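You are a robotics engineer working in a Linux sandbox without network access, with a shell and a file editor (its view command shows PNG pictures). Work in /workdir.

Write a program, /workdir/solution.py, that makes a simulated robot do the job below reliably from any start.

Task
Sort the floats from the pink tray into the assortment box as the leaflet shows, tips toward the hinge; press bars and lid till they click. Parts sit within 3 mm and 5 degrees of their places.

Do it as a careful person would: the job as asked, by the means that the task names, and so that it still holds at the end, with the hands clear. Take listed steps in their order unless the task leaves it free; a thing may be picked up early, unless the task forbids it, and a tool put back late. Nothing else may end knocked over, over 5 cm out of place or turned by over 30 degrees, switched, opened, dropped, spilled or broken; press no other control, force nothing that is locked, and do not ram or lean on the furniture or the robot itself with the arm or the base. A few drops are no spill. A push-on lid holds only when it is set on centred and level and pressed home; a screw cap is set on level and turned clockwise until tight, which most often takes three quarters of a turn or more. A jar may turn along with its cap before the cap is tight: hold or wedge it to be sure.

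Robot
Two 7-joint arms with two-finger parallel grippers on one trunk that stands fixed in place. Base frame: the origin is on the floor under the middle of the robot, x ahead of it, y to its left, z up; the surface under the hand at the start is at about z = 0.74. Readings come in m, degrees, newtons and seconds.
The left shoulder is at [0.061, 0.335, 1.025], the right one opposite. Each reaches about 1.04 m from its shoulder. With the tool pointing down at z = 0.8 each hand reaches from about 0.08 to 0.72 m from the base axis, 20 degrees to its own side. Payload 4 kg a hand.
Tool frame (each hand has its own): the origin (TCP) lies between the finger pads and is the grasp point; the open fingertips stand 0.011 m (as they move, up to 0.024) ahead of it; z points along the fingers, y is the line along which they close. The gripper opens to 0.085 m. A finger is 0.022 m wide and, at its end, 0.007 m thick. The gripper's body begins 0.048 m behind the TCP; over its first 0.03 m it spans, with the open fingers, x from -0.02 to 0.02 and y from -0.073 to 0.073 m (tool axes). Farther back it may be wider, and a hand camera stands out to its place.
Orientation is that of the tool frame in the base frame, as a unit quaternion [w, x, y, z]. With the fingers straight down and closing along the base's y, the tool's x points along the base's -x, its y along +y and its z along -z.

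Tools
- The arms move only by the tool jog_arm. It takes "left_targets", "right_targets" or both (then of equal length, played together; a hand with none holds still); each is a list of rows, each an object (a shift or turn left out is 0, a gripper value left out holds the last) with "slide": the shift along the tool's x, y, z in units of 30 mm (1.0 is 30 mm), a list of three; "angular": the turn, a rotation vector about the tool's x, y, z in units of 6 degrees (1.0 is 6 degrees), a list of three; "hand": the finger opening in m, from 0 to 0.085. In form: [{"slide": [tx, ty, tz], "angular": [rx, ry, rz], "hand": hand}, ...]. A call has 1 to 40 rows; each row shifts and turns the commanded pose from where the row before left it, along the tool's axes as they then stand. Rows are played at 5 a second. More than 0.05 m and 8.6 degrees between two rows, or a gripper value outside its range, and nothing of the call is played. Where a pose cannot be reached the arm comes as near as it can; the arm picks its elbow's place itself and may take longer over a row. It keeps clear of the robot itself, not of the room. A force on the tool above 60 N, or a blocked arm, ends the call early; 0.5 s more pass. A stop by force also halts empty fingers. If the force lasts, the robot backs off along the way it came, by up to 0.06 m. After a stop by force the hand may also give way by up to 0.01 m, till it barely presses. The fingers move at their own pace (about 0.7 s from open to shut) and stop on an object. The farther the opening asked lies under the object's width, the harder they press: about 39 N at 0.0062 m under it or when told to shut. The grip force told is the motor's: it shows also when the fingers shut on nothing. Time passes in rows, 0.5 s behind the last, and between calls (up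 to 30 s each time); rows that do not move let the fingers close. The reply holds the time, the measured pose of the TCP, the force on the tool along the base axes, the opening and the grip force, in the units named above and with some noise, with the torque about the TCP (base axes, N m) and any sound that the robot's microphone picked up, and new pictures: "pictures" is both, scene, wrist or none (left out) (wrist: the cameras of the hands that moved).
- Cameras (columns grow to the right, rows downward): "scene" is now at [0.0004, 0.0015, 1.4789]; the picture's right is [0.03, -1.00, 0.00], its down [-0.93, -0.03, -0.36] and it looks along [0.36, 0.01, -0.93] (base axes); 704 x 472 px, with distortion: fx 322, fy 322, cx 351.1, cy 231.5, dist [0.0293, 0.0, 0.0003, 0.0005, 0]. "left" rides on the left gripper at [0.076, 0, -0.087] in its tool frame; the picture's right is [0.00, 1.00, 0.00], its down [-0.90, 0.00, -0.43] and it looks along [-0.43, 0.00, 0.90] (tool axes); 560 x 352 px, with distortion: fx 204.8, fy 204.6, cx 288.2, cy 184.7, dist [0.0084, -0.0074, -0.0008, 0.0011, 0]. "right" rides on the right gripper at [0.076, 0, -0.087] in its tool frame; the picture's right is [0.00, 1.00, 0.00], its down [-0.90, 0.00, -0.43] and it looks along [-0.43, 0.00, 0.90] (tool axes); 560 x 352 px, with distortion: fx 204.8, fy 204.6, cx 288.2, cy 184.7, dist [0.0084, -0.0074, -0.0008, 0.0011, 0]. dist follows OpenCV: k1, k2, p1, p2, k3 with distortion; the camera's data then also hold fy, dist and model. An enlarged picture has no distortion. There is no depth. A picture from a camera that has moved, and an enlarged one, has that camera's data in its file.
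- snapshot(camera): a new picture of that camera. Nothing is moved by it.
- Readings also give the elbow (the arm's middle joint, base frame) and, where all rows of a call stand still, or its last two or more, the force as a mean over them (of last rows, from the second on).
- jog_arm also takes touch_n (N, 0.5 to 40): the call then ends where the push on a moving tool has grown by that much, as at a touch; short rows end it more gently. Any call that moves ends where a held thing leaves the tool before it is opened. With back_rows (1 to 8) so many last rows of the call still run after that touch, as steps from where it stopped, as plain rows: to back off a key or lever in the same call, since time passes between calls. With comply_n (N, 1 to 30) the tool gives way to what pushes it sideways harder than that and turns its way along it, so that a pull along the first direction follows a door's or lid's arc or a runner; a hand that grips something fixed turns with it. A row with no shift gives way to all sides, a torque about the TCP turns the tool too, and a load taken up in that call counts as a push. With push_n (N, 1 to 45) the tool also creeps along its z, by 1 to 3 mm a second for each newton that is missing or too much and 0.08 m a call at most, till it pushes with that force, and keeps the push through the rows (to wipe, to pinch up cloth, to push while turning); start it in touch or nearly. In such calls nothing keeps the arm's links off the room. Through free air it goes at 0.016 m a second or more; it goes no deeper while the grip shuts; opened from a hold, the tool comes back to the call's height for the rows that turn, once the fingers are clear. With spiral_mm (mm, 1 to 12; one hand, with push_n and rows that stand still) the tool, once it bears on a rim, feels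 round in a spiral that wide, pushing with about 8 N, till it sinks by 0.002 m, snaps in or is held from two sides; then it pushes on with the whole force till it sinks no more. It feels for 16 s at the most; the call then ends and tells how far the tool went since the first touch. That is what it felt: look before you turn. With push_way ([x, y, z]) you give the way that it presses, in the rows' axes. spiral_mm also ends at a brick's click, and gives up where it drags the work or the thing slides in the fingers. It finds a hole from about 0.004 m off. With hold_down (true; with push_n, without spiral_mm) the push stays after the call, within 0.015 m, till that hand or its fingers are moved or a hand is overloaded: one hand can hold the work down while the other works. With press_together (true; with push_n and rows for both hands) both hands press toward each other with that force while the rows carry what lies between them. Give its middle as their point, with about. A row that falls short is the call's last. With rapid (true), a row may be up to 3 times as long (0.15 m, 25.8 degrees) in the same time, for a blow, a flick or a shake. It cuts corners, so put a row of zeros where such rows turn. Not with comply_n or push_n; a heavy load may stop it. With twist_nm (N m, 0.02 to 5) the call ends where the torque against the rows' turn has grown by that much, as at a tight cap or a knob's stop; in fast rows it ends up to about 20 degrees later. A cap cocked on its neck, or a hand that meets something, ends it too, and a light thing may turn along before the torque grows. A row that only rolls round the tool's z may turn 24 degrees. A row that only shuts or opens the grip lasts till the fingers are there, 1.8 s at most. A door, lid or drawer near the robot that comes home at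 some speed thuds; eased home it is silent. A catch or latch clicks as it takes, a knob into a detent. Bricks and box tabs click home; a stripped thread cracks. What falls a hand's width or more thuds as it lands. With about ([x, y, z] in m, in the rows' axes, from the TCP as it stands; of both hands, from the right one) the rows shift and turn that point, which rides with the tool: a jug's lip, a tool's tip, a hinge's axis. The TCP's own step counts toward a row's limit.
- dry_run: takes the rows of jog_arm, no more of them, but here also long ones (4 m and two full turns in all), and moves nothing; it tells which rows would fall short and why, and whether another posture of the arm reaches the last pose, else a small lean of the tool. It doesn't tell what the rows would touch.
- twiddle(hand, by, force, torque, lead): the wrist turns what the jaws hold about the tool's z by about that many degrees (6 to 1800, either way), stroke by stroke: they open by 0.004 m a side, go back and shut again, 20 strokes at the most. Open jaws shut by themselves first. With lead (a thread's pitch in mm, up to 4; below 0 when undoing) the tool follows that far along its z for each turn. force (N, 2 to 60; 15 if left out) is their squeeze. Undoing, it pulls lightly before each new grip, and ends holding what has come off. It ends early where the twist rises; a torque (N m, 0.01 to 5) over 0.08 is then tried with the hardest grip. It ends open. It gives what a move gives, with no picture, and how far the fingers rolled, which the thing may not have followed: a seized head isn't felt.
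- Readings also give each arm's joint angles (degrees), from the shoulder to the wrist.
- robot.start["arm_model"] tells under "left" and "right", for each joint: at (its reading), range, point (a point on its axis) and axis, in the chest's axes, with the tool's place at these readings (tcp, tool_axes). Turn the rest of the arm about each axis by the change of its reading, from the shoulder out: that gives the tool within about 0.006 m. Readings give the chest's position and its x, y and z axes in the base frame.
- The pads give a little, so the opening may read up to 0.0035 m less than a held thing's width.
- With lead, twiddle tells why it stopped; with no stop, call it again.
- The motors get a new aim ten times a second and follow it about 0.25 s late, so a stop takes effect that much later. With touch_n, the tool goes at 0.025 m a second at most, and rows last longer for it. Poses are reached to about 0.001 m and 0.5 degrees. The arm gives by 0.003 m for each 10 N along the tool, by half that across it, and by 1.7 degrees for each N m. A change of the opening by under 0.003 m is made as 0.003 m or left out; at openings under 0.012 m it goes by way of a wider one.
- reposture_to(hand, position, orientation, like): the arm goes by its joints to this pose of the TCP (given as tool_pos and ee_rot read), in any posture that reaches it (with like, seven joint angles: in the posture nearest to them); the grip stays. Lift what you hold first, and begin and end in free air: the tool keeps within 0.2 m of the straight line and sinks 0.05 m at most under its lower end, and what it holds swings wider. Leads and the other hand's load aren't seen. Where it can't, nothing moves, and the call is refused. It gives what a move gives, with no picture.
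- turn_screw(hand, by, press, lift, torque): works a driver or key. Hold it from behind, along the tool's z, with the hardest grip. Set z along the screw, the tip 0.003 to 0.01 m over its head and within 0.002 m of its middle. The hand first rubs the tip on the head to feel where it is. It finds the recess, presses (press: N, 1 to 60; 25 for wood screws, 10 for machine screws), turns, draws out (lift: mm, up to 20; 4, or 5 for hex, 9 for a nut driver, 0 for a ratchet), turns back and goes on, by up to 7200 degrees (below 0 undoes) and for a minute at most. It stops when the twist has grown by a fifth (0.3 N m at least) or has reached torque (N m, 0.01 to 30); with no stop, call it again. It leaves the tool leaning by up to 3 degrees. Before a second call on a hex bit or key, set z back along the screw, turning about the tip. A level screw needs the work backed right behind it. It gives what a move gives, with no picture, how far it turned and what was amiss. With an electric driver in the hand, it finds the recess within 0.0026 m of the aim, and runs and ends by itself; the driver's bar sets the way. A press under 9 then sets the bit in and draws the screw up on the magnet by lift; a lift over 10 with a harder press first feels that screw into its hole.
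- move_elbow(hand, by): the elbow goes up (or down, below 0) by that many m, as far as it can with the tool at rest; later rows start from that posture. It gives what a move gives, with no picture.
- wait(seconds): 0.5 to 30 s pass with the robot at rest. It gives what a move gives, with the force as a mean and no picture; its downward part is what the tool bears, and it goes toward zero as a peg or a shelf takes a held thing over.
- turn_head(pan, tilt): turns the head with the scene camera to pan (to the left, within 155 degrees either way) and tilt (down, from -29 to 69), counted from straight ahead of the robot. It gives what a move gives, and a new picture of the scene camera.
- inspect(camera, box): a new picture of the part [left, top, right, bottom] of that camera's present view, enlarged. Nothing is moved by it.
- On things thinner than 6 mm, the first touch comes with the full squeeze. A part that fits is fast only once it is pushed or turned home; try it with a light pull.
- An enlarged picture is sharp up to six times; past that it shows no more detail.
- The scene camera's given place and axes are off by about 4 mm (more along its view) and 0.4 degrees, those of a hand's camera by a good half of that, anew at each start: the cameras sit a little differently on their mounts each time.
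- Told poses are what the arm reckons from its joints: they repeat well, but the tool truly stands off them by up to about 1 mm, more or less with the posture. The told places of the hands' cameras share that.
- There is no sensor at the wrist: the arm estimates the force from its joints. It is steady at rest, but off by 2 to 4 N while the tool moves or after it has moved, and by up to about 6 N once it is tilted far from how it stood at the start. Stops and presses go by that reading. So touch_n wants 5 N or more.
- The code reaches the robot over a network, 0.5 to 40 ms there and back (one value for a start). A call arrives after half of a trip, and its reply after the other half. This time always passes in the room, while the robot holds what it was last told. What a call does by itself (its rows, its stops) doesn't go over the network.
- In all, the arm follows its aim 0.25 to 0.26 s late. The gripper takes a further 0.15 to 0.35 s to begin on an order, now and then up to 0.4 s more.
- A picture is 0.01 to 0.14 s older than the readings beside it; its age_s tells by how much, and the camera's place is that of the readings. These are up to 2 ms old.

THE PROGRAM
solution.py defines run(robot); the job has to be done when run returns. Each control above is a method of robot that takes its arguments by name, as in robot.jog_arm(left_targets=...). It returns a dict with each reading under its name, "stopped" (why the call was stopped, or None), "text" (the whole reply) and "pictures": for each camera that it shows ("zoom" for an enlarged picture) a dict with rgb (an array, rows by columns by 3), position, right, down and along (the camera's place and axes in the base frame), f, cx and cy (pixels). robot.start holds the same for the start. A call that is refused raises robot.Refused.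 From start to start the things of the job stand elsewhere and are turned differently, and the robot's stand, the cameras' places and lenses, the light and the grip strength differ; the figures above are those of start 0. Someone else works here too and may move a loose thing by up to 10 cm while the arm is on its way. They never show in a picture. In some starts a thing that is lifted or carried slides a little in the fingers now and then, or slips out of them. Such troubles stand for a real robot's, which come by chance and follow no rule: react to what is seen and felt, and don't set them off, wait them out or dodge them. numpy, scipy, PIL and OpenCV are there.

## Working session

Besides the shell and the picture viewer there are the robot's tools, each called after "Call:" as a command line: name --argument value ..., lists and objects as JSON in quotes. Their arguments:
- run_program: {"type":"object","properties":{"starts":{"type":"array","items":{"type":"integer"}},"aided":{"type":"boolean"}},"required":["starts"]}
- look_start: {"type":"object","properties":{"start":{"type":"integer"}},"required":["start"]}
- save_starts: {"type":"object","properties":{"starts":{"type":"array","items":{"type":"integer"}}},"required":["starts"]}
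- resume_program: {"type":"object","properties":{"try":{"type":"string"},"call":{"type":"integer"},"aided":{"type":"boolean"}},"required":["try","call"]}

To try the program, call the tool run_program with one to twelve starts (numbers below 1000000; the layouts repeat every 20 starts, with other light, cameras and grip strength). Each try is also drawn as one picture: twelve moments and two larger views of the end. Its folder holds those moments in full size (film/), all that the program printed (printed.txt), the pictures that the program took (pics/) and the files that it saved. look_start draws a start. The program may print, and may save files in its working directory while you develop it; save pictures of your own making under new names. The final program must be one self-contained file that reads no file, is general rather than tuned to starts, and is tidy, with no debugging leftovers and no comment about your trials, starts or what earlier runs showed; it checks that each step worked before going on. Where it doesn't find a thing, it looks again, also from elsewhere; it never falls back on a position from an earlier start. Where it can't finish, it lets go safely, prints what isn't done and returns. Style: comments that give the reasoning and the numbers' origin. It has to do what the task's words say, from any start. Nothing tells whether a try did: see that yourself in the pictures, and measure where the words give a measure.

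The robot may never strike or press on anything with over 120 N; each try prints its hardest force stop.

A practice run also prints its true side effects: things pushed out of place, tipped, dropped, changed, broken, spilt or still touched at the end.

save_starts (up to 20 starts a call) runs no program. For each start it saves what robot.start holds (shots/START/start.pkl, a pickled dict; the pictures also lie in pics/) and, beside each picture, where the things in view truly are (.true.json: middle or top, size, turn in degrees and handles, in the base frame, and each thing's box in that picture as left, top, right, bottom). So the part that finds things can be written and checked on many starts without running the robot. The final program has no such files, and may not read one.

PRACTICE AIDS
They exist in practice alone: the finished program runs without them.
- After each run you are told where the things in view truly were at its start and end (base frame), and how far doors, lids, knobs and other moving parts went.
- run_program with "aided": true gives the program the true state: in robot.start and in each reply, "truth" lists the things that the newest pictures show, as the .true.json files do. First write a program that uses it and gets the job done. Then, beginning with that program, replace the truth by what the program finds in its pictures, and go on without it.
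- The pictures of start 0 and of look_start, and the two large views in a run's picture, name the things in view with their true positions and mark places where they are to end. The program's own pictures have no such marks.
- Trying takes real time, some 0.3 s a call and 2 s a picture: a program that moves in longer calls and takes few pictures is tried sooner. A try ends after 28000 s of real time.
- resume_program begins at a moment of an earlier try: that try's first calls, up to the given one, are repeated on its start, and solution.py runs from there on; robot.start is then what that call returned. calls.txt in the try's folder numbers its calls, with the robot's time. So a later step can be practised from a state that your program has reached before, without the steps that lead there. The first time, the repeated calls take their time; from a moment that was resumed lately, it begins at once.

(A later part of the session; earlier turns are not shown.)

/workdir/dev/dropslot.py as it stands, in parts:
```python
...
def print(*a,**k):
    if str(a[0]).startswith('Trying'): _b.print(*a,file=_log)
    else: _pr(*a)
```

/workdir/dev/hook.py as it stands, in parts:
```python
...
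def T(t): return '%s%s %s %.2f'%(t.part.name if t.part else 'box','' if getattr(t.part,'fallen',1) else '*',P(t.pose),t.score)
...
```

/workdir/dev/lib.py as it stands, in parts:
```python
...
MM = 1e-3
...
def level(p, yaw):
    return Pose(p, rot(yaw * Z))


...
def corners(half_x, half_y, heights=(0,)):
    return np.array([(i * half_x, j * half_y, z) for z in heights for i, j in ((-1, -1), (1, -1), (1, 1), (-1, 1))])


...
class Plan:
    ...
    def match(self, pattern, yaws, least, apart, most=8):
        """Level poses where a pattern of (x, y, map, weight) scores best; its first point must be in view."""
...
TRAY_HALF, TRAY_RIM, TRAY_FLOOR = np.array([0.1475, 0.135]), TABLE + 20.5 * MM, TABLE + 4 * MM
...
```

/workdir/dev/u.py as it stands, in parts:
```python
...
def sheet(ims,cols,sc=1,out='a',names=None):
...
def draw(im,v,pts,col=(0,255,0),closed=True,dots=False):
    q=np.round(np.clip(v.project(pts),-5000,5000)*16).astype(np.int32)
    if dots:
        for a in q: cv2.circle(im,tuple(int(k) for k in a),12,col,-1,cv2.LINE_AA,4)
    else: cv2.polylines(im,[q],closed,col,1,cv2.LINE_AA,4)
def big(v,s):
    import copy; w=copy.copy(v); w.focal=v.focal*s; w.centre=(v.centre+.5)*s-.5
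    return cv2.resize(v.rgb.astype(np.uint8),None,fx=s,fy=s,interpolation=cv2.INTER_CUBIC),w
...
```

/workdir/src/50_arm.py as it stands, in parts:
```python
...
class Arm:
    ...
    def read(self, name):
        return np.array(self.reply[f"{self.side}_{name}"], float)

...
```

```bash
cd /workdir; n=$(grep -n "Trying again: the fingers have not caught the lime" runs/067_start270/log.txt | head -1 | cut -d: -f1); sed -n "$((n-40)),$((n+110))p" runs/067_start270/log.txt | cut -c1-190 | grep -v "^  view\|chk" | grep -v "seen . \(orange\|pink\|wooden\)"
```

```text
   jog#335 l 9 {'touch_n': 6} t567 [397.5 -37.  781.9] y-95 w13.2 g18 F [ 1.  -0.1  1.9] j [ 27  48 -32  21]  
   jog#336 l 2  t568 [398.1 -36.9 782.5] y-95 w13.2 g18 F [ 1.2 -0.1  1.8] j [ 27  48 -32  21]  
   jog#337 l 2  t569 [397.1 -35.9 782.7] y-95 w13.2 g19 F [ 0.9 -0.3  1.4] j [ 27  48 -32  21]  
   jog#338 l 8 {'touch_n': 6} t572 [397.1 -36.4 772.2] y-95 w13.2 g19 F [-0.1 -0.4  2.8] j [ 27  49 -31  21] stopped in row 8 (left hand): touch 
   jog#339 l 1  t573 [397.1 -36.4 772.2] y-95 w15.6 g0 F [-0.1 -0.4  2.4] j [ 27  49 -31  21]  
   jog#340 l 5  t574 [397.2 -36.2 807.3] y-95 w15.6 g0 F [ 0.4 -1.1  0.6] j [ 26  46 -33  22]  
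 - check_box 9 lime float #340 real 824
   elbow [34.9, 43.1, -19.0, 94.0, 17.2, 45.5, 34.1] [0.3971, -0.0363, 0.8071] 575.8
   jog#342 l 1  t576 [397.1 -36.  813.7] y-95 w15.6 g0 F [ 0.  -0.4  1.6] j [ 34  42 -19  34]  
   jog#343 l 5  t578 [406.   65.5 872. ] y-95 w15.6 g0 F [-0.5 -1.6  1.1] j [ 21  30 -22  44]  
  fit_box box (458.8 9.2 742.8|0.0 0.0 -5.0) 3.19 err [ -0.2   1.2 -14.2] 0
== install 10 lime float #344 real 828
   jog#345 l 4  t580 [405.7  66.2 970.3] y-95 w15.6 g0 F [ 0.9 -0.1 -0.1] j [ 19  23 -25  48]  
   jog#346 l 29  t586 [483.4 490.8 876.3] y84 w15.6 g0 F [-0.1  0.5  3.2] j [ -7  30  19 -50]  
   jog#347 l 2  t587 [483.5 490.5 876.9] y84 w15.6 g0 F [-0.1  0.6  3.4] j [ -7  30  19 -50]  
   jog#348 l 2  t588 [484.7 490.4 880.1] y84 w15.6 g0 F [-0.2  0.4  2.1] j [ -6  30  20 -51]  
   seen + lime float (484.6 490.2 750.1|6.1 -0.3 173.3) 0.98 err [-0.4  0.2 -0.9] -1
  grasp ('(-22.8 -10.3 24.0|9.2 153.0 32.0)', 19, False, 40.1)
   jog#350 l 20  t593 [529.  509.7 801.4] y-18 w19.6 g0 F [0.6 0.6 0.5] j [-25  69  -5  33]  
   jog#351 l 2  t594 [528.7 509.5 800.9] y-18 w19.6 g0 F [0.6 0.5 0.2] j [-25  69  -5  33]  
   jog#352 l 2  t595 [527.1 508.1 800.3] y-18 w19.6 g0 F [1.1 0.7 0.4] j [-25  69  -5  33]  
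  fit pick lime float (484.5 490.8 751.9|2.4 -0.1 174.1) 0.91 d (0.4 -0.6 1.8|0.0 2.4 0.7) err [-0.5  0.8  0.9] 0
  fit pick lime float (483.7 490.6 751.2|6.1 -0.3 174.1) 0.81 d (0.7 0.3 0.0|-0.0 -0.0 0.1) err [-1.3  0.6  0.2] 0
   jog#354 l 12 {'touch_n': 6} t598 [509.5 498.2 774. ] y-18 w19.6 g0 F [1.  1.2 2.2] j [-25  68  -6  33]  
   jog#355 l 1  t599 [509.4 498.1 774. ] y-18 w19.6 g0 F [0.2 0.6 0.4] j [-25  68  -6  33]  
   jog#356 l 1  t600 [509.4 498.2 774. ] y-17 w16.4 g0 F [ 0.3  0.5 -0.1] j [-25  68  -6  33]  
   jog#357 l 2 {'touch_n': 6} t601 [509.1 498.4 773.3] y-17 w16.4 g0 F [1.  0.4 1.6] j [-25  68  -6  33]  
   jog#358 l 1  t602 [507.9 498.3 772.5] y-17 w10.4 g0 F [0.1 0.  0.8] j [-26  68  -6  33]  
   jog#359 l 1  t603 [508.  498.4 772.4] y-17 w10.4 g1 F [0.1 0.  0.9] j [-26  68  -6  33]  
   jog#360 l 1  t604 [508.8 498.3 773.1] y-17 w14.4 g0 F [-0.9  0.6  2.7] j [-25  68  -6  33]  
   jog#361 l 5  t606 [525.7 508.6 800.7] y-17 w14.4 g0 F [-0.8  0.2 -1.4] j [-25  68  -5  33]  
Trying again: the fingers have not caught the lime float.
== install 10 lime float #361 real 858
 - check_box 10 lime float #361 real 858
   jog#362 l 7  t608 [581.6 541.7 969.6] y-13 w14.4 g0 F [ 0.9 -0.8 -0.3] j [-24  58  -5  33]  
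   jog#363 l 19  t612 [406.3  62.9 870.1] y-94 w14.4 g0 F [ 2.  -0.9  2. ] j [ 18  32 -28  38]  
   jog#364 l 2  t613 [406.5  62.9 870.5] y-94 w14.4 g0 F [ 1.9 -0.7  2. ] j [ 18  32 -28  38]  
   jog#365 l 2  t614 [405.6  64.  872.6] y-94 w14.4 g0 F [ 1.3 -0.2  1. ] j [ 18  32 -28  39]  
  fit_box box (458.9 9.1 742.8|0.0 0.0 -4.9) 3.81 err [ -0.1   1.1 -14.2] 0
   seen - lime float (397.5 -29.0 750.2|2.6 -3.5 84.1) 0.95 err [-0.5  1.   0.2] -1
   seen - lime float (366.1 -25.6 750.2|2.6 -3.5 82.8) 0.94 err [0.1 1.4 0.2] -0
   seen - lime float (377.6 58.7 750.1|0.3 -4.0 3.6) 0.56 err [11.6 85.7  0.1] -79
   seen - lime float (391.8 5.8 750.2|0.2 -4.0 5.9) 0.54 err [-6.2 35.8  0.2] -79
   seen - lime float (431.1 51.6 750.2|5.7 -0.9 162.1) 0.54 err [33.1 81.6  0.2] 77
   seen - lime float (400.9 -38.2 750.0|0.1 -4.0 -2.4) 0.50 err [ 2.9 -8.2  0. ] -87
   seen - long divider (459.8 9.1 756.7|0.2 -0.0 175.1) 1.00 err [-0.2  0.1  0.7] 0
   seen - short divider (459.1 8.9 757.1|-0.0 -0.0 -95.1) 0.83 err [ 0.1 -0.1  1.1] -0
   seen - keeper bar* (390.0 63.5 752.9|-0.1 -6.1 84.7) 0.44 err [-72.  553.5   6.9] -85
   seen - keeper bar* (454.0 65.0 749.9|-3.0 -2.6 85.0) 0.52 err [ -8.  555.    3.9] -85
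   seen - keeper bar* (476.8 62.5 743.7|5.4 4.9 84.8) 0.56 err [ 14.8 552.5  -2.3] -85
   jog#367 l 5  t619 [521.2  54.7 871.6] y-94 w14.4 g0 F [ 0.3 -0.5  1.2] j [ 16  43 -26  48]  
  fit_box box (459.2 9.3 742.8|0.0 0.0 -5.0) 4.00 err [  0.2   1.3 -14.2] -0
   seen - lime float (397.6 -28.6 750.2|2.9 -3.3 83.8) 0.93 err [-0.4  1.4  0.2] -1
   seen - lime float (366.2 -25.2 750.2|3.0 -3.2 82.2) 0.91 err [0.2 1.8 0.2] -1
   seen - lime float (414.0 3.6 750.1|5.7 -0.4 163.2) 0.53 err [16.  33.6  0.1] 78
   seen - lime float (400.9 58.1 750.1|5.9 -0.7 168.6) 0.50 err [ 2.9 88.1  0.1] 84
   seen - long divider (459.6 9.5 756.0|-0.1 0.0 175.0) 1.00 err [-0.4  0.5  0. ] 0
   seen - short divider (458.1 7.5 753.4|0.1 0.2 -94.8) 0.79 err [-0.9 -1.5 -2.6] 0
   seen - keeper bar* (393.7 -63.8 749.8|-1.4 -2.2 -4.5) 0.63 err [-68.3 426.2   3.8] 6
   seen - keeper bar* (457.0 58.0 760.2|1.2 7.5 86.0) 0.53 err [ -5.  548.   14.2] -84
 - clear_tray #368 real 880
   jog#369 l 2  t624 [521.6  53.9 930.9] y-94 w14.4 g0 F [0.4 0.6 1.1] j [ 15  39 -27  49]  
   jog#370 l 27  t630 [ 479.4  408.6 1010.2] y90 w14.4 g0 F [-1.  -0.2  1.2] j [  2  18  17 -73]  
  tray (480.3 411.5 760.5|0.0 0.0 -2.4)
   seen + lime float (484.3 491.8 750.1|6.1 -0.3 174.4) 0.87 err [ 0.3  0.8 -0.9] -0
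   jog#372 l 27  t638 [483.5 492.3 880.1] y-95 w14.4 g0 F [1.8 0.1 2.2] j [-35  32 -21 102]  
   seen + lime float (484.6 492.5 750.1|6.1 -0.4 175.3) 0.87 err [ 0.6  1.5 -0.9] 0
  grasp ('(-22.8 -10.3 24.0|9.2 153.0 32.0)', 16, False, np.float64(56.0))
   jog#374 l 19  t644 [525.6 512.4 801.3] y-16 w17.2 g0 F [ 0.2 -0.9  1.4] j [-24  68   0  35]  
   jog#375 l 2  t644 [525.4 512.6 800.4] y-16 w17.2 g0 F [ 0.  -0.8  1.6] j [-24  68   0  35]  
   jog#376 l 2  t645 [527.3 512.7 801. ] y-16 w17.2 g0 F [-1.5 -1.4  1.5] j [-24  68   0  35]  
  fit pick lime float (484.3 491.8 752.1|2.5 -0.2 174.5) 0.84 d (0.4 0.8 2.0|0.0 2.4 -0.9) err [0.3 0.8 1.1] -0
  fit pick lime float (483.1 491.4 751.2|6.1 -0.3 174.4) 0.82 d (1.2 0.5 0.0|-0.0 0.0 0.0) err [-0.9  0.4  0.2] -0
   jog#378 l 12 {'touch_n': 6} t648 [508.2 499.2 774.6] y-17 w17.2 g0 F [-0.5 -0.6  1.2] j [-23  67   0  35]  
   jog#379 l 1  t649 [509.7 500.6 776.2] y-17 w17.2 g0 F [-0.5 -1.5  1.4] j [-23  67   0  35]  
   jog#380 l 1  t650 [509.8 500.5 776.1] y-17 w17.6 g0 F [-0.8 -1.7  1.1] j [-23  67   0  35]  
   jog#381 l 2 {'touch_n': 6} t651 [507.9 499.  774.4] y-17 w17.2 g0 F [-0.4 -1.2  1.6] j [-23  67   0  35]  
   jog#382 l 1  t652 [507.9 499.  774.4] y-17 w10.4 g0 F [-0.1 -0.9  1.4] j [-23  67   0  36]  
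   jog#383 l 1  t653 [507.9 499.  774.4] y-17 w10.4 g0 F [-0.1 -1.   1.4] j [-23  67   0  36]  
   jog#384 l 1  t654 [508.  499.  774.4] y-17 w14.4 g0 F [-0.2 -1.   1.4] j [-23  67   0  36]  
   jog#385 l 5  t655 [526.  510.3 801.9] y-17 w14.4 g0 F [-0.5 -0.8  0.6] j [-24  68   0  35]  
Trying again: the fingers have not caught the lime float.
== install 10 lime float #385 real 921
 - check_box 10 lime float #385 real 921
   jog#386 l 7  t658 [580.2 543.  970.7] y-13 w14.4 g0 F [0.2 0.  1. ] j [-23  57   0  34]  
   jog#387 l 19  t662 [407.7  62.4 871.5] y-95 w14.4 g0 F [-0.2 -0.2  1.6] j [ 21  31 -23  42]  
   jog#388 l 2  t663 [407.9  62.4 871.8] y-95 w14.4 g0 F [-0.2 -0.2  1.5] j [ 21  31 -23  42]  
   jog#389 l 2  t664 [406.   64.7 872.1] y-95 w14.4 g0 F [ 0.6 -1.   0.9] j [ 21  31 -23  42]  
  fit_box box (458.9 9.2 742.8|0.0 0.0 -4.9) 3.47 err [ -0.1   1.2 -14.2] 0
   seen - lime float (397.4 -28.8 750.2|2.9 -3.3 84.1) 0.93 err [-0.6  1.2  0.2] -1
   seen - lime float (366.0 -25.4 750.1|2.6 -3.5 82.8) 0.93 err [0.  1.6 0.1] -0
   seen - lime float (377.6 58.9 750.1|0.3 -4.0 2.6) 0.54 err [11.6 85.9  0.1] -80
   seen - lime float (408.9 55.6 750.2|0.2 -4.0 5.6) 0.52 err [10.9 85.6  0.2] -79
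   seen - lime float (390.8 3.7 750.2|-0.1 -4.0 -9.9) 0.48 err [-7.2 33.7  0.2] 85
   seen - lime float (372.6 -34.1 750.1|0.3 -4.0 2.2) 0.48 err [ 6.6 -7.1  0.1] -81
```

```bash
cd /workdir; grep -n "grasp \|tray \|dragplan\|== install\|Trying\|seen + \| - drag\|draw_tray" runs/067_start270/log.txt | cut -c1-150 | awk '/install 5 /{p=0} /install 8 /{p=1} NR<75||p' | head -130
```

```text
29:  tray (449.0 93.0 760.5|0.0 0.0 0.0)
35:== install 0 long divider #21 real 39
41:   seen + long divider (466.1 -191.9 785.0|1.4 -0.0 179.5) 0.80 err [-5.9  3.1 24. ] -1
42:   seen + short divider (480.1 -238.3 762.7|2.8 -0.0 -179.6) 0.95 err [ 8.1 -3.3  1.7] 0
47:   seen + long divider (480.5 -197.6 762.9|3.0 -0.0 -179.6) 0.97 err [ 8.5 -2.6  1.9] 0
48:   seen + short divider (480.1 -238.3 762.7|2.8 -0.0 -179.5) 0.98 err [ 8.1 -3.3  1.7] 0
49:   seen + keeper bar (467.6 -493.8 749.7|-1.1 0.9 170.4) 0.99 err [ 5.6 -3.8  3.7] 0
50:   seen + keeper bar (548.1 -351.3 752.3|-0.5 -1.5 0.5) 1.00 err [ 86.1 138.7   6.3] 11
51:   seen + keeper bar (376.6 -411.1 748.9|-9.3 -20.4 102.4) 0.94 err [-85.4  78.9   2.9] -66
52:   seen + keeper bar (548.0 -300.2 753.1|3.7 0.3 -179.3) 0.99 err [ 86.  189.8   7.1] 11
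57:   seen + long divider (472.4 -196.3 761.2|-0.0 0.0 179.9) 0.97 err [ 0.4 -1.3  0.2] -0
58:   seen + short divider (472.3 -236.4 760.7|0.0 0.0 179.9) 0.98 err [ 0.3 -1.4 -0.3] -0
59:   seen + keeper bar* (532.9 -301.3 747.9|21.9 4.9 167.4) 0.71 err [ 70.9 188.7   1.9] -2
60:  grasp ('(30.0 0.0 25.5|180.0 0.0 0.0)', 15, True, 0.0)
96:== install 1 short divider #58 real 124
99:   seen + short divider (472.2 -236.6 761.1|-0.0 0.0 179.9) 0.95 err [ 0.2 -1.6  0.1] -0
100:   seen + keeper bar (537.6 -297.8 752.0|-0.5 -1.5 0.9) 0.97 err [ 75.6 192.2   6. ] 11
101:  grasp ('(-16.0 0.0 25.5|180.0 0.0 0.0)', 15, True, 0.0)
142:== install 2 wooden float #94 real 231
143: - clear_tray #94 real 231
151:  tray (476.3 269.5 760.5|0.0 0.0 -2.8)
154:  tray (474.7 266.4 760.5|0.0 0.0 -2.4)
155:   seen + wooden float (562.5 291.3 750.4|0.5 -4.0 10.0) 0.90 err [ 0.5  0.3 -0.6] -0
156:   seen + orange float (473.5 294.6 751.7|-0.4 -7.0 -5.4) 0.81 err [-0.5  0.6 -1.3] -0
157:   seen + wooden float (383.8 187.0 749.6|-6.0 -0.8 -171.8) 0.81 err [-1.2  0.  -1.4] -1
158:   seen + lime float (390.9 353.0 750.1|-0.6 -4.0 -17.9) 0.80 err [-0.1  0.  -0.9] 0
159:   seen + wooden float (558.1 180.7 750.5|-0.5 -4.0 -8.9) 0.79 err [ 0.1 -0.3 -0.5] 0
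160:   seen + orange float (471.2 238.8 751.8|0.7 -7.0 12.1) 0.79 err [-0.8 -0.2 -1.2] 0
161:   seen + lime float (478.5 349.3 750.1|6.1 -0.4 175.2) 0.77 err [ 0.5  0.3 -0.9] 0
162:   seen + orange float (469.1 184.8 751.7|-1.3 -6.9 -14.9) 0.77 err [-0.9 -0.2 -1.3] 0
163:   seen + pink float (564.8 345.8 749.2|0.0 0.0 -9.9) 0.73 err [ 0.8 -0.2 -0.8] -1
164:   seen + pink float (559.5 235.9 749.2|0.0 0.0 168.1) 0.71 err [ 0.5 -0.1 -0.8] 0
165:   seen + lime float (390.4 297.7 750.1|6.1 -0.4 175.3) 0.71 err [ 0.4  0.7 -0.9] -1
166:   seen + pink float (387.3 242.7 749.2|0.0 0.0 4.6) 0.68 err [-0.7 -0.3 -0.8] -0
167: - draw_tray [  6.2 149.9   0. ] #103 real 254
177:  tray (480.4 410.5 760.5|0.0 0.0 -2.5)
178:   seen + wooden float (567.9 430.6 750.4|0.1 -4.0 8.9) 1.01 err [-0.1 -0.4 -0.6] -0
179:   seen + wooden float (390.4 328.0 750.5|-5.9 -0.8 -171.1) 0.93 err [-0.6 -0.  -0.5] -0
180:   seen + lime float (396.3 493.5 750.1|-0.6 -4.0 -17.7) 0.89 err [-0.7  0.5 -0.9] 0
181:   seen + lime float (484.6 490.8 750.2|6.1 -0.3 173.8) 0.84 err [-0.4  0.8 -0.8] -0
182:   seen + wooden float (562.8 320.9 750.5|-0.5 -4.0 -9.7) 0.83 err [ 0.8 -0.1 -0.5] 0
183:   seen + orange float (471.2 403.5 751.8|1.5 -6.9 23.5) 0.79 err [-0.8 -0.5 -1.2] -0
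184:   seen + orange float (476.3 326.8 751.8|-1.4 -6.9 -13.5) 0.78 err [-0.7 -0.2 -1.2] 0
185:   seen + lime float (395.6 438.3 750.1|6.1 -0.4 175.8) 0.76 err [-0.4  0.3 -0.9] -0
186:   seen + pink float (570.6 485.7 749.2|0.0 0.0 -10.5) 0.74 err [-0.4 -0.3 -0.8] -0
187:   seen + orange float (474.7 478.8 751.8|0.4 -7.0 4.7) 0.73 err [-0.3 -0.2 -1.2] 1
188:   seen + pink float (564.7 376.1 749.2|0.0 0.0 167.3) 0.70 err [ 0.7  0.1 -0.8] 0
189:   seen + pink float (393.2 383.2 749.2|0.0 0.0 5.2) 0.64 err [-0.8  0.2 -0.8] 0
192:   seen + wooden float (567.6 430.7 750.5|0.1 -4.0 8.6) 1.10 err [-0.4 -0.3 -0.5] -0
193:   seen + pink float (564.6 376.1 749.2|0.0 0.0 168.1) 0.77 err [ 0.6  0.1 -0.8] 1
194:   seen + pink float (570.4 485.5 749.2|0.0 0.0 -9.2) 0.73 err [-0.6 -0.5 -0.8] 1
195:  grasp ('(2.4 -0.0 20.5|-0.0 -176.0 -0.0)', 27, True, 0.0)
231:== install 3 wooden float #141 real 390
235:   seen + wooden float (391.4 329.5 750.5|-6.0 -0.1 -170.3) 0.94 err [ 0.4  1.5 -0.5] 1
236:   seen + pink float (393.8 384.7 749.2|0.0 0.0 4.1) 0.64 err [-0.2  1.7 -0.8] -1
237:  grasp ('(2.4 -0.0 20.5|-0.0 -176.0 -0.0)', 27, True, 0.0)
269:== install 4 wooden float #166 real 438
275:   seen + wooden float (561.6 321.0 750.4|-0.5 -4.0 -9.2) 1.12 err [-0.4 -0.  -0.6] 1
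277:  grasp ('(2.4 -0.0 20.5|-0.0 -176.0 -0.0)', 27, True, 0.0)
312:== install 5 pink float #195 real 510
318:   seen + pink float (563.7 376.4 749.2|0.0 0.0 167.2) 0.92 err [-0.3  0.4 -0.8] 0
319:  grasp ('(-5.5 -0.0 20.5|0.0 180.0 0.0)', 24, True, 0.0)
352:== install 6 pink float #224 real 572
358:   seen + pink float (570.5 485.8 749.2|0.0 0.0 -10.6) 0.90 err [-0.5 -0.2 -0.8] -1
359:  grasp ('(-5.5 -0.0 20.5|0.0 180.0 0.0)', 24, True, 0.0)
395:== install 7 pink float #255 real 642
401:   seen + pink float (394.0 383.2 749.2|0.0 0.0 5.0) 0.89 err [ 0.   0.2 -0.8] -0
403:  grasp ('(-5.5 -0.0 20.5|0.0 180.0 0.0)', 24, True, 0.0)
440:== install 8 lime float #286 real 713
446:   seen + lime float (396.1 492.7 750.1|-0.7 -4.0 -17.3) 0.97 err [-0.9 -0.3 -0.9] 1
447:  grasp ('(-6.1 -0.0 20.5|-0.0 -176.0 -0.0)', 25, True, 0.0)
483:== install 9 lime float #315 real 775
490:   seen + lime float (396.0 437.8 750.2|6.1 0.2 176.1) 0.97 err [-0.  -0.2 -0.8] 0
494:  grasp ('(-6.1 -0.0 20.5|-0.0 -176.0 -0.0)', 25, True, 0.0)
530:== install 10 lime float #344 real 828
536:   seen + lime float (484.6 490.2 750.1|6.1 -0.3 173.3) 0.98 err [-0.4  0.2 -0.9] -1
537:   seen + orange float (475.0 478.4 751.9|0.5 -7.0 4.2) 0.92 err [-0.  -0.6 -1.1] 0
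538:  grasp ('(-22.8 -10.3 24.0|9.2 153.0 32.0)', 19, False, 40.1)
553:Trying again: the fingers have not caught the lime float.
554:== install 10 lime float #361 real 858
608: - clear_tray #368 real 880
612:  tray (480.3 411.5 760.5|0.0 0.0 -2.4)
613:   seen + lime float (484.3 491.8 750.1|6.1 -0.3 174.4) 0.87 err [ 0.3  0.8 -0.9] -0
614:   seen + orange float (470.9 404.6 751.8|1.5 -6.9 23.6) 0.80 err [-1.1 -0.4 -1.2] -0
615:   seen + orange float (476.2 327.9 751.8|-1.4 -6.9 -13.5) 0.79 err [-0.8 -0.1 -1.2] -0
616:   seen + orange float (474.8 479.8 751.7|0.4 -7.0 4.7) 0.71 err [-0.2 -0.2 -1.3] -0
619:   seen + orange float (475.4 480.2 751.9|0.5 -7.0 4.5) 0.89 err [ 0.4  0.2 -1.1] -0
620:   seen + lime float (484.6 492.5 750.1|6.1 -0.4 175.3) 0.87 err [ 0.6  1.5 -0.9] 0
621:  grasp ('(-22.8 -10.3 24.0|9.2 153.0 32.0)', 16, False, np.float64(56.0))
636:Trying again: the fingers have not caught the lime float.
637:== install 10 lime float #385 real 921
692: - clear_tray #392 real 942
698:  tray (480.5 411.1 760.5|0.0 0.0 -2.3)
699:   seen + lime float (484.6 491.5 750.1|6.1 -0.3 174.4) 0.87 err [ 0.6  0.5 -0.9] -0
700:   seen + orange float (471.2 404.2 751.7|1.5 -6.9 23.6) 0.80 err [-0.8 -0.8 -1.3] -0
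701:   seen + orange float (476.5 327.5 751.7|-1.4 -6.9 -13.6) 0.77 err [-0.5 -0.5 -1.3] -1
702:   seen + orange float (474.8 479.6 751.8|0.4 -7.0 4.7) 0.73 err [-0.2 -0.4 -1.2] -0
710:   seen + lime float (406.5 -29.2 750.2|2.9 -3.3 83.9) 0.85 err [8.5 0.8 0.2] -1
711:   seen + lime float (374.4 -25.7 750.2|3.0 -3.2 82.3) 0.83 err [8.4 1.3 0.2] -1
720:   seen + orange float (491.7 336.8 751.6|-0.5 -7.0 -15.7) 0.63 err [14.7  8.8 -1.4] -3
721:   seen + orange float (491.4 490.7 751.6|0.3 -7.0 7.1) 0.63 err [16.4 10.7 -1.4] 2
722:   seen + orange float (485.8 415.6 751.5|1.6 -6.9 21.9) 0.62 err [13.8 10.6 -1.5] -2
728:   seen + lime float (406.5 -29.2 750.2|2.9 -3.2 83.6) 0.85 err [8.5 0.8 0.2] -1
729:   seen + lime float (374.5 -25.8 750.1|3.0 -3.2 82.3) 0.84 err [8.5 1.2 0.1] -1
750:   seen + lime float (484.2 490.7 750.1|6.1 -0.3 174.1) 0.97 err [ 0.2 -0.3 -0.9] -1
751:   seen + orange float (474.8 479.1 751.9|-0.3 -7.0 4.4) 0.91 err [-0.2 -0.9 -1.1] -1
752:  grasp None
754: - clear_tray #414 real 1009
760:  tray (480.5 411.5 760.5|0.0 0.0 -2.5)
761:   seen + lime float (484.5 491.7 750.1|6.1 -0.4 174.5) 0.84 err [ 0.5  0.7 -0.9] -0
762:   seen + orange float (476.4 327.9 751.8|-1.4 -6.9 -13.3) 0.80 err [-0.6 -0.1 -1.2] -0
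763:   seen + orange float (471.1 404.5 751.8|1.5 -6.9 23.6) 0.79 err [-0.9 -0.5 -1.2] -0
764:   seen + orange float (474.7 479.9 751.8|0.4 -7.0 4.8) 0.72 err [-0.3 -0.1 -1.2] -0
765:  dragplan ('(484.7 490.7 780.8|27.8 177.8 0.0)', array([ 1.2, 11.9,  0. ]))
766: - drag   [ 1.2 11.9  1.2] #419 real 1016
774:   seen + lime float (485.4 502.7 751.3|6.1 -0.3 174.1) 0.97 err [ 1.4 11.7  0.3] -1
775:Trying again: there was no room to take the lime float.
776:== install 10 lime float #426 real 1031
835: - clear_tray #437 real 1064
841:  tray (480.3 411.8 760.5|0.0 0.0 -2.5)
842:   seen + lime float (485.4 498.6 750.1|5.9 -0.7 169.1) 0.86 err [-0.6  0.6 -0.9] 0
843:   seen + orange float (470.9 404.6 751.8|1.5 -6.9 23.5) 0.80 err [-1.1 -0.4 -1.2] -0
844:   seen + orange float (476.2 328.0 751.8|-1.4 -6.9 -13.3) 0.78 err [-0.8 -0.  -1.2] -0
845:   seen + orange float (474.7 480.0 751.7|0.4 -7.0 4.7) 0.78 err [-0.3  0.  -1.3] -0
856:   seen + lime float (406.5 -29.1 750.3|2.9 -3.3 83.9) 0.85 err [8.5 0.9 0.3] -1
857:   seen + lime float (374.4 -25.7 750.2|3.0 -3.2 82.4) 0.83 err [8.4 1.3 0.2] -1
866:   seen + lime float (501.3 511.3 750.1|5.9 -0.8 170.9) 0.66 err [15.3 13.3 -0.9] 2
867:   seen + orange float (491.8 336.7 751.7|-0.5 -7.0 -15.8) 0.64 err [14.8  8.7 -1.3] -3
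868:   seen + orange float (485.9 415.6 751.5|1.6 -6.9 21.8) 0.62 err [13.9 10.6 -1.5] -2
873:   seen + lime float (406.5 -29.2 750.2|2.9 -3.2 83.7) 0.85 err [8.5 0.8 0.2] -1
```

```bash
cd /workdir; cat > /tmp/roll.py <<'E'
import re,glob,numpy as np
for f in sorted(glob.glob('runs/*/log.txt')):
    if int(f[5:8])<25: continue
    L=open(f).read().split('\n'); views=[]; cur=None
    for i,l in enumerate(L):
        m=re.match(r'  tray \(([-\d.]+) ([-\d.]+) [-\d.]+\|\S+ \S+ ([-\d.]+)',l)
        if m: cur=dict(t=np.array(m.groups(),float),fl=[]); views.append(cur); continue
        m=re.match(r'   seen \+ (\w+) float \(([-\d.]+) ([-\d.]+)',l)
        if m and cur is not None: cur['fl'].append((m.group(1),np.array(m.groups()[1:],float)-cur['t'][:2])); continue
        if 'seen' not in l: cur=None
        if l.startswith(' - draw_tray'): views.append(l)
    out=[]
    for a,d,b in zip(views,views[1:],views[2:]):
        if isinstance(d,str) and isinstance(a,dict) and isinstance(b,dict) and len(a['fl'])>=10 and len(b['fl'])>=10:
            s=''
            for k in ('wooden','pink','lime','orange'):
                A=sorted([p for n,p in a['fl'] if n==k],key=lambda p:(round(p[0]/87),p[1])); B=sorted([p for n,p in b['fl'] if n==k],key=lambda p:(round(p[0]/87),p[1]))
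                if len(A)==len(B): s+=' %s '%k[0]+','.join('%.0f'%(q-p)[1] for p,q in zip(A,B))
            out.append('y %.0f>%.0f%s'%(a['t'][1],b['t'][1],s))
    if out: print(f[5:-8],' | '.join(out))
E
python3 /tmp/roll.py | tail -70
```

```text
026_start0 y 366>390 w 0,-0,0 p -0,0,-0 l -0,0,-0 o 0,0,0
026_start1 y 314>350 w -1,-1,-1 p -1,-1,-1 l -1,-1,-1 o -8,1,22
026_start13 y 314>446 w -1,-1,-1 p -1,-1,-1 l -1,-1,-1 o -8,-2,-8
026_start15 y 266>391 w 0,-0,-1 p 1,-0,-0 l 1,1,0 o -7,-6,-0
026_start16 y 314>338 w 0,-0,-0 p 0,-0,-0 l 0,0,0 o -7,-7,-4
026_start19 y 313>438 w -2,-2,-2 o -9,-9,2
026_start2 y 364>520 w -1,-2,-2 p -1,-2,-2 l -1,-1,-1 o -8,-8,-8
026_start23 y 364>389 w -0,-1,-1 p -1,-1,-1 l -1,-1,-1 o -1,-1,-1
026_start6 y 316>411 w -1,-0,-0 p -1,-0,-0 l -1,-1,-0 o -7,-5,-8
030_start13 y 314>448 w -0,-1,-1 p 0,-1,-1 l -0,-0,-0 o -7,-1,-7
030_start14 y 314>337 w 0,1,1 p 0,1,1 l 0,0,1 o 1,1,1
030_start15 y 266>388 w 2,1,1 p 2,1,1 l 2,2,2 o -5,-5,1
030_start18 y 262>284 w -1,-1,-1 p -1,-0 l -1,-1,-0 o -1,-1,-0,-1
030_start19 y 313>439 w -2,-2,-2 p -2,-2,-2 o -9,-9,2
030_start3 y 364>389 w 0,0,-0 p 0,0,-0 l 0,0,0 o 0,0,0
030_start6 y 316>412 w -1,-0,-0 p -1,-0,-0 l -1,-1,-0 o -7,-5,-7
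031_start102 y 364>516 w 0,0,0 p 0,-0,0 o -7,-7,-7
031_start103 y 364>387 w 1,0,0 p 1,0,0 l 1,1,0 o 0,1,1
031_start106 y 318>414 w -0,-1,-1 p 0,-2,-1 l 0,0,-1 o -7,-5,-7
031_start110 y 267>412 w 0,-1,-0 p 0,-1,-1 l 0,0,-0 o -7,-6,-7
031_start113 y 314>445 w 1,1,0 p 1,0,0 l 1,1,1 o -6,-0,-6
031_start114 y 314>338 w 1,-1,-1 p 0,-1,-1 l 1,0,-0 o -7,-7,-7
031_start118 y 264>287 w 1,1,0 p 0,0,0 l 1,0,0 o 1,-0,1
031_start119 y 314>437 w -0,-1,-1 p -0,-1,-1 l -0,-0,-1 o -7,-7,4
032_start107 y 314>337 w 1,-0,-0 p 1,-0,-0 l 1,1,0 o -6,-7,30
032_start110 y 267>410 w -0,-1,-0 p -1,-1,-1 l -0,-0,-0 o -7,-7,-7
032_start113 y 315>448 w 2,1,1 p 2,1,1 l 2,2,2 o -5,0,-6
032_start118 y 264>289 w -1,-1,-2 p -1,-2,-2 l -1,-1,-1 o -8,-0,-8
033_start100 y 364>389 w -1,-2,-2 p -1,-2,-2 l -1,-1,-1 o -1,-1,-1
033_start101 y 314>347 w 1,0,0 p 1,0,-0 l 1,1,1 o -27,2,-28
033_start109 y 316>341 w 0,-1,-1 p 0,-1,-1 l 0,0,0 o -7,21,30
033_start112 y 264>287 w 1,0,-0 p 0,-0,-0 l 0,1,0 o 0,1,1
033_start115 y 264>399 w -1,-1,-1 p -1,-2,-2 l -1,-1,-1 o -8,-8,-2
033_start116 y 314>337 w 2,0,1 p 1,0,0 l 1,1,1 o 1,2,1
033_start117 y 314>337 w 1,0,0 p 1,1,0 l 1,1,1 o 1,1,1
034_start101 y 314>347 w 0,-0,-0 p 0,0,-0 l 0,0,0 o 1,1,1
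066_start261 y 314>346 w -1,-1,-1 p -1,-1,-1 l -1,-1,-1 o -1,-0,0 | y 346>380 w -1,-0,-0 p -1,-1,-1 l -1,-1,-0 o -0,14,0
066_start268 y 262>295 w -0,-1,-2 p -1,-1,-2 l -1,-1,-1 o -1,4,-0
066_start269 y 313>335 w -1,0,-0 p -1,-0,-0 l -1,-1,-0 o 22,0,23 | y 335>368 w -2,-0,-0 p -2,-0,-0 l -2,-2,-1 o -1,0,-1
066_start276 y 314>338 w -1,-0,0 p -1,-0,-0 l -1,-1,-0 o -0,1,-0 | y 338>370 w -1,-1,-1 p -1,-1,-1 l -1,-1,-1 o -1,-0,-5
067_start270 y 266>410 w -3,-4,-5 p -4,-4,-4 l -4,-4,-3 o -2,21,40
067_start274 y 314>337 w 0,0,0 p 0,0,0 l 1,0,0 o 1,1,1
067_start275 y 264>388 w -3,-3,-3 p -3,-3,-3 l -3,-3,-3 o -2,0,-1
067_start278 y 264>287 w 1,0,-0 p 1,0,0 l 1,1,1 o 1,1,1
067_start279 y 314>439 w -3,-3,-4 p -3,-4,-3 l -4,-4,-3 o -2,28,2
```

```bash
cd /workdir; diff old/src_062/45_box.py src/45_box.py; diff old/src_062/60_job.py src/60_job.py; grep -n "def find_tray" -A32 src/45_box.py; grep -n "view v\|^  tray" runs/067_start270/log.txt | grep -B1 "  tray" | head -20
```

```text
41,42c41,42
< TRAY_HALF, TRAY_RIM, TRAY_FLOOR = np.array([0.149, 0.135]), TABLE + 15 * MM, TABLE + 4 * MM
< # Its rim is 7 mm wide; from there the wall slopes down to the floor, 20 mm from the outside.
---
> TRAY_HALF, TRAY_RIM, TRAY_FLOOR = np.array([0.1475, 0.135]), TABLE + 20.5 * MM, TABLE + 4 * MM
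> # Its rim is 8 mm wide; from there the wall falls steeply to the floor.
44c44
<                               for inset, depth in ((0, 0), (8, 0), (12, 3.5), (15, 6), (18, 8.5))])
---
>                               for inset, depth in ((0, 0), (4, 0), (8, 0), (9.5, 6), (11, 12))])
369,371c369,373
<             # A float rolls out from under the fingertips, so it gets a short stroke that eases off.
<             shift = 0.02 * unit(plan[1]) + 3 * MM * Z if rolls else plan[1]
<             self.drag(arm, plan[0], shift, **({} if rolls else {"push_n": 6, "comply_n": 15}))
---
>             tool, shift = plan
>             if rolls:
>                 # It follows at half speed, and must not roll out from under the fingertips (22 by 14 mm).
>                 shift = (0.02 if abs(tool.R[:, 0] @ unit(shift)) > 0.7 else 0.012) * (unit(shift) + 0.1 * Z)
>             self.drag(arm, tool, shift, **({} if rolls else {"push_n": 6, "comply_n": 15}))
67:def find_tray(view, centre, half):
68-    """The tray's pose at the height of its rim, with its y to the left, or None."""
69-    plan = Plan(view, centre + (TRAY_RIM - TABLE) * Z, half, 2 * MM)
70-    for seen, (_, width) in plan.rectangles("magenta"):
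71-        # The lid may hide its right side, so the left one counts unless the picture ends there.
72-        side = Y if view.shows(seen((width / 2 + 0.01) * Y)) else -Y
73-        return seen @ Pose((width / 2 - TRAY_HALF[1]) * side)
74-    return None
75-
76-
77-def find_board(view, centre, half):
78-    """The pose of the top of the wooden board that the dividers and bars come on, or None."""
79-    plan = Plan(view, centre + (BOARD_TOP - TABLE) * Z, half, 2 * MM)
80-    return next((pose for pose, size in plan.rectangles("tan") if norm(size / 2 - BOARD_HALF) < 7 * MM), None)
81-
82-
83-def find_tall(view, centre, half):
84-    """The outlines of large pale things on the green table, as walls of the white tub's height."""
85-    plan = Plan(view, centre, half, 6 * MM)
86-    rgb = cv2.blur(plan.rgb, (3, 3)) + 1
87-    green, lit = 1 - rgb[..., 0] / rgb[..., 1], rgb[..., 1] > 50
88-    pale = lit & (green < np.percentile(green[lit], 80) / 2) & (np.ptp(rgb, axis=-1) < rgb.max(-1) / 4)
89-    mask = cv2.morphologyEx(np.uint8(pale), cv2.MORPH_OPEN, plan.disc(0.045))
90-    return [points + z * Z for points in plan.contours(mask, 20) for z in np.linspace(0, 0.1, 9)]
91-
92-
93-def within(frame, half, point):
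94-    return bool(np.all(np.abs(frame.inv()(point)[:2]) < half))
27:  view v007_view_box
29:  tray (449.0 93.0 760.5|0.0 0.0 0.0)
--
150:  view v020_peer
151:  tray (476.3 269.5 760.5|0.0 0.0 -2.8)
153:  view v021_peer
154:  tray (474.7 266.4 760.5|0.0 0.0 -2.4)
176:  view v022_peer
177:  tray (480.4 410.5 760.5|0.0 0.0 -2.5)
--
611:  view v067_peer
612:  tray (480.3 411.5 760.5|0.0 0.0 -2.4)
--
697:  view v072_peer
698:  tray (480.5 411.1 760.5|0.0 0.0 -2.3)
--
759:  view v079_peer
760:  tray (480.5 411.5 760.5|0.0 0.0 -2.5)
--
840:  view v082_peer
```

```bash
cd /workdir; sed -n 1,60p runs/067_start270/log.txt | cut -c1-160; cd dev; python3 -c "
from u import *
r='067_start270'
ims=[]
for n,t in ((21,(474.7,266.4,-2.4)),(22,(480.4,410.5,-2.5))):
    v=L(r,n); im,w=big(v,1.5); T=level((t[0]*MM,t[1]*MM,TRAY_RIM),t[2]); draw(im,w,T(corners(*TRAY_HALF))); ims.append(im)
sheet(ims,2,1)"
```

```text
   elbow [-2.3, 13.8, -11.0, 87.9, 2.7, 78.4, 171.0] [0.4628, 0.2852, 1.062] 2.5
   jog#2 l 11  t5 [ 399.6  549.6 1060.1] y-120 w85.3 g0 F [ 0.6 -0.9 -0.3] j [-26  13   8 155]  
  view v001_calibrate
  calib left 1.00 (-0.8 -0.3 -0.7|0.0 0.2 -0.1)
   elbow [4.2, 16.3, -28.6, 83.0, 7.8, 82.7, 147.1] [0.434, -0.1532, 1.081] 6.6
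   jog#5 r 12  t10 [ 400.  -549.9 1059.9] y120 w85.3 g0 F [-1.6  0.   0.3] j [-34  13  -1 152]  
  view v002_calibrate
  calib right 1.00 (0.6 -1.2 -5.0|0.0 0.0 0.0)
 - find_box #6 real 9
  view v003_scene
  view v004_scene
  view v005_scene
  fit_box box (464.5 9.5 742.8|0.0 0.0 -5.3) 0.64 err [  8.5   2.5 -14.2] -0
  fit_box box (445.7 11.7 742.8|0.0 0.0 -5.7) 0.00 err [-10.3   4.7 -14.2] -1
  fit_box box (491.2 7.7 742.8|0.0 0.0 -4.3) 0.00 err [ 35.2   0.7 -14.2] 1
  fit_box box (447.4 340.8 742.8|-0.0 -0.0 -167.3) 0.00 err [ -8.6 333.8 -14.2] 18
  fit_box box (403.0 321.3 742.8|-0.0 -0.0 -94.4) 0.00 err [-53.  314.3 -14.2] -89
   jog#11 l 18  t16 [ 390.7   39.4 1040.6] y-0 w85.3 g0 F [-0.7 -0.7  1.2] j [ 65  20  34 -29]  
  view v006_peer
  fit_box box (456.0 8.9 742.8|0.0 0.0 -5.0) 4.00 err [ -0.    1.9 -14.2] 0
  fit_box box (481.3 6.6 742.8|0.0 0.0 -5.1) 0.00 err [ 25.3  -0.4 -14.2] -0
  fit_box box (438.0 10.4 742.8|0.0 0.0 -5.0) 0.39 err [-18.    3.4 -14.2] 0
   elbow [50.3, 18.6, 13.2, 85.1, -4.5, 76.8, -36.6] [0.3909, 0.0398, 1.0409] 17.4
   jog#14 l 18  t22 [ 399.4  549.6 1060.2] y-120 w85.3 g0 F [ 0.5 -0.4  0. ] j [-59  16 -34 143]  
   jog#15 r 31  t28 [460.1  59.5 871.5] y-95 w85.3 g0 F [-1.2 -0.7  0.8] j [  53   43   17 -128]  
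   jog#16 r 2  t29 [460.   59.5 871.7] y-95 w85.3 g0 F [-1.2 -0.6  0.8] j [  53   43   17 -128]  
  view v007_view_box
  fit_box box (457.0 8.3 742.8|0.0 0.0 -5.0) 3.54 err [  1.    1.3 -14.2] -0
  tray (449.0 93.0 760.5|0.0 0.0 0.0)
   jog#18 r 31  t36 [ 399.8 -550.4 1060. ] y120 w85.3 g0 F [-1.3 -0.4  0. ] j [-34  13  -2 152]  
   elbow [-29.8, 13.2, 4.4, 88.7, -1.3, 78.2, 154.2] [0.3995, 0.5494, 1.0603] 38.2
   jog#20 l 17  t42 [461.5  58.3 872.4] y-95 w85.3 g0 F [-0.3 -1.5  1.8] j [28 34 -8 55]  
  view v008_view_box
  fit_box box (456.2 8.3 742.8|0.0 0.0 -5.0) 4.00 err [  0.2   1.3 -14.2] -0
== install 0 long divider #21 real 39
   jog#22 l 2  t43 [461.4  57.7 931.8] y-95 w85.3 g0 F [0.7 0.5 1.3] j [27 30 -9 56]  
   jog#23 l 15  t47 [ 399.6  549.8 1059.8] y-120 w85.3 g0 F [ 0.4 -0.9  0.2] j [-31  13   1 153]  
  view v009_scene
  view v010_scene
  view v011_scene
   seen + long divider (466.1 -191.9 785.0|1.4 -0.0 179.5) 0.80 err [-5.9  3.1 24. ] -1
   seen + short divider (480.1 -238.3 762.7|2.8 -0.0 -179.6) 0.95 err [ 8.1 -3.3  1.7] 0
   seen - keeper bar* (772.0 -194.9 752.1|3.8 -3.6 95.9) 0.50 err [310.  295.1   6.1] -74
   seen - keeper bar* (326.7 289.7 755.3|-1.2 2.4 86.4) 0.42 err [-135.3  779.7    9.3] -84
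   seen - keeper bar* (286.6 298.8 750.2|-2.9 4.6 1.7) 0.44 err [-175.4  788.8    4.2] 12
   seen - keeper bar* (758.7 132.7 755.8|2.4 -2.3 94.5) 0.52 err [296.7 622.7   9.8] -76
   seen + long divider (480.5 -197.6 762.9|3.0 -0.0 -179.6) 0.97 err [ 8.5 -2.6  1.9] 0
   seen + short divider (480.1 -238.3 762.7|2.8 -0.0 -179.5) 0.98 err [ 8.1 -3.3  1.7] 0
   seen + keeper bar (467.6 -493.8 749.7|-1.1 0.9 170.4) 0.99 err [ 5.6 -3.8  3.7] 0
   seen + keeper bar (548.1 -351.3 752.3|-0.5 -1.5 0.5) 1.00 err [ 86.1 138.7   6.3] 11
   seen + keeper bar (376.6 -411.1 748.9|-9.3 -20.4 102.4) 0.94 err [-85.4  78.9   2.9] -66
   seen + keeper bar (548.0 -300.2 753.1|3.7 0.3 -179.3) 0.99 err [ 86.  189.8   7.1] 11
   seen - keeper bar* (772.8 -197.7 751.4|7.1 -7.4 99.9) 0.47 err [310.8 292.3   5.4] -70
   seen - keeper bar* (772.1 -66.8 748.1|10.0 -5.2 101.2) 0.45 err [310.1 423.2   2.1] -69
   jog#28 r 12  t53 [ 480.7 -197.5  892.9] y90 w85.3 g0 F [-0.3 -0.1 -0.4] j [10 28 -9 68]  
  view v012_peer
   seen + long divider (472.4 -196.3 761.2|-0.0 0.0 179.9) 0.97 err [ 0.4 -1.3  0.2] -0
   seen + short divider (472.3 -236.4 760.7|0.0 0.0 179.9) 0.98 err [ 0.3 -1.4 -0.3] -0
   seen + keeper bar* (532.9 -301.3 747.9|21.9 4.9 167.4) 0.71 err [ 70.9 188.7   1.9] -2
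  grasp ('(30.0 0.0 25.5|180.0 0.0 0.0)', 15, True, 0.0)
```

View /workdir/pics/a.png

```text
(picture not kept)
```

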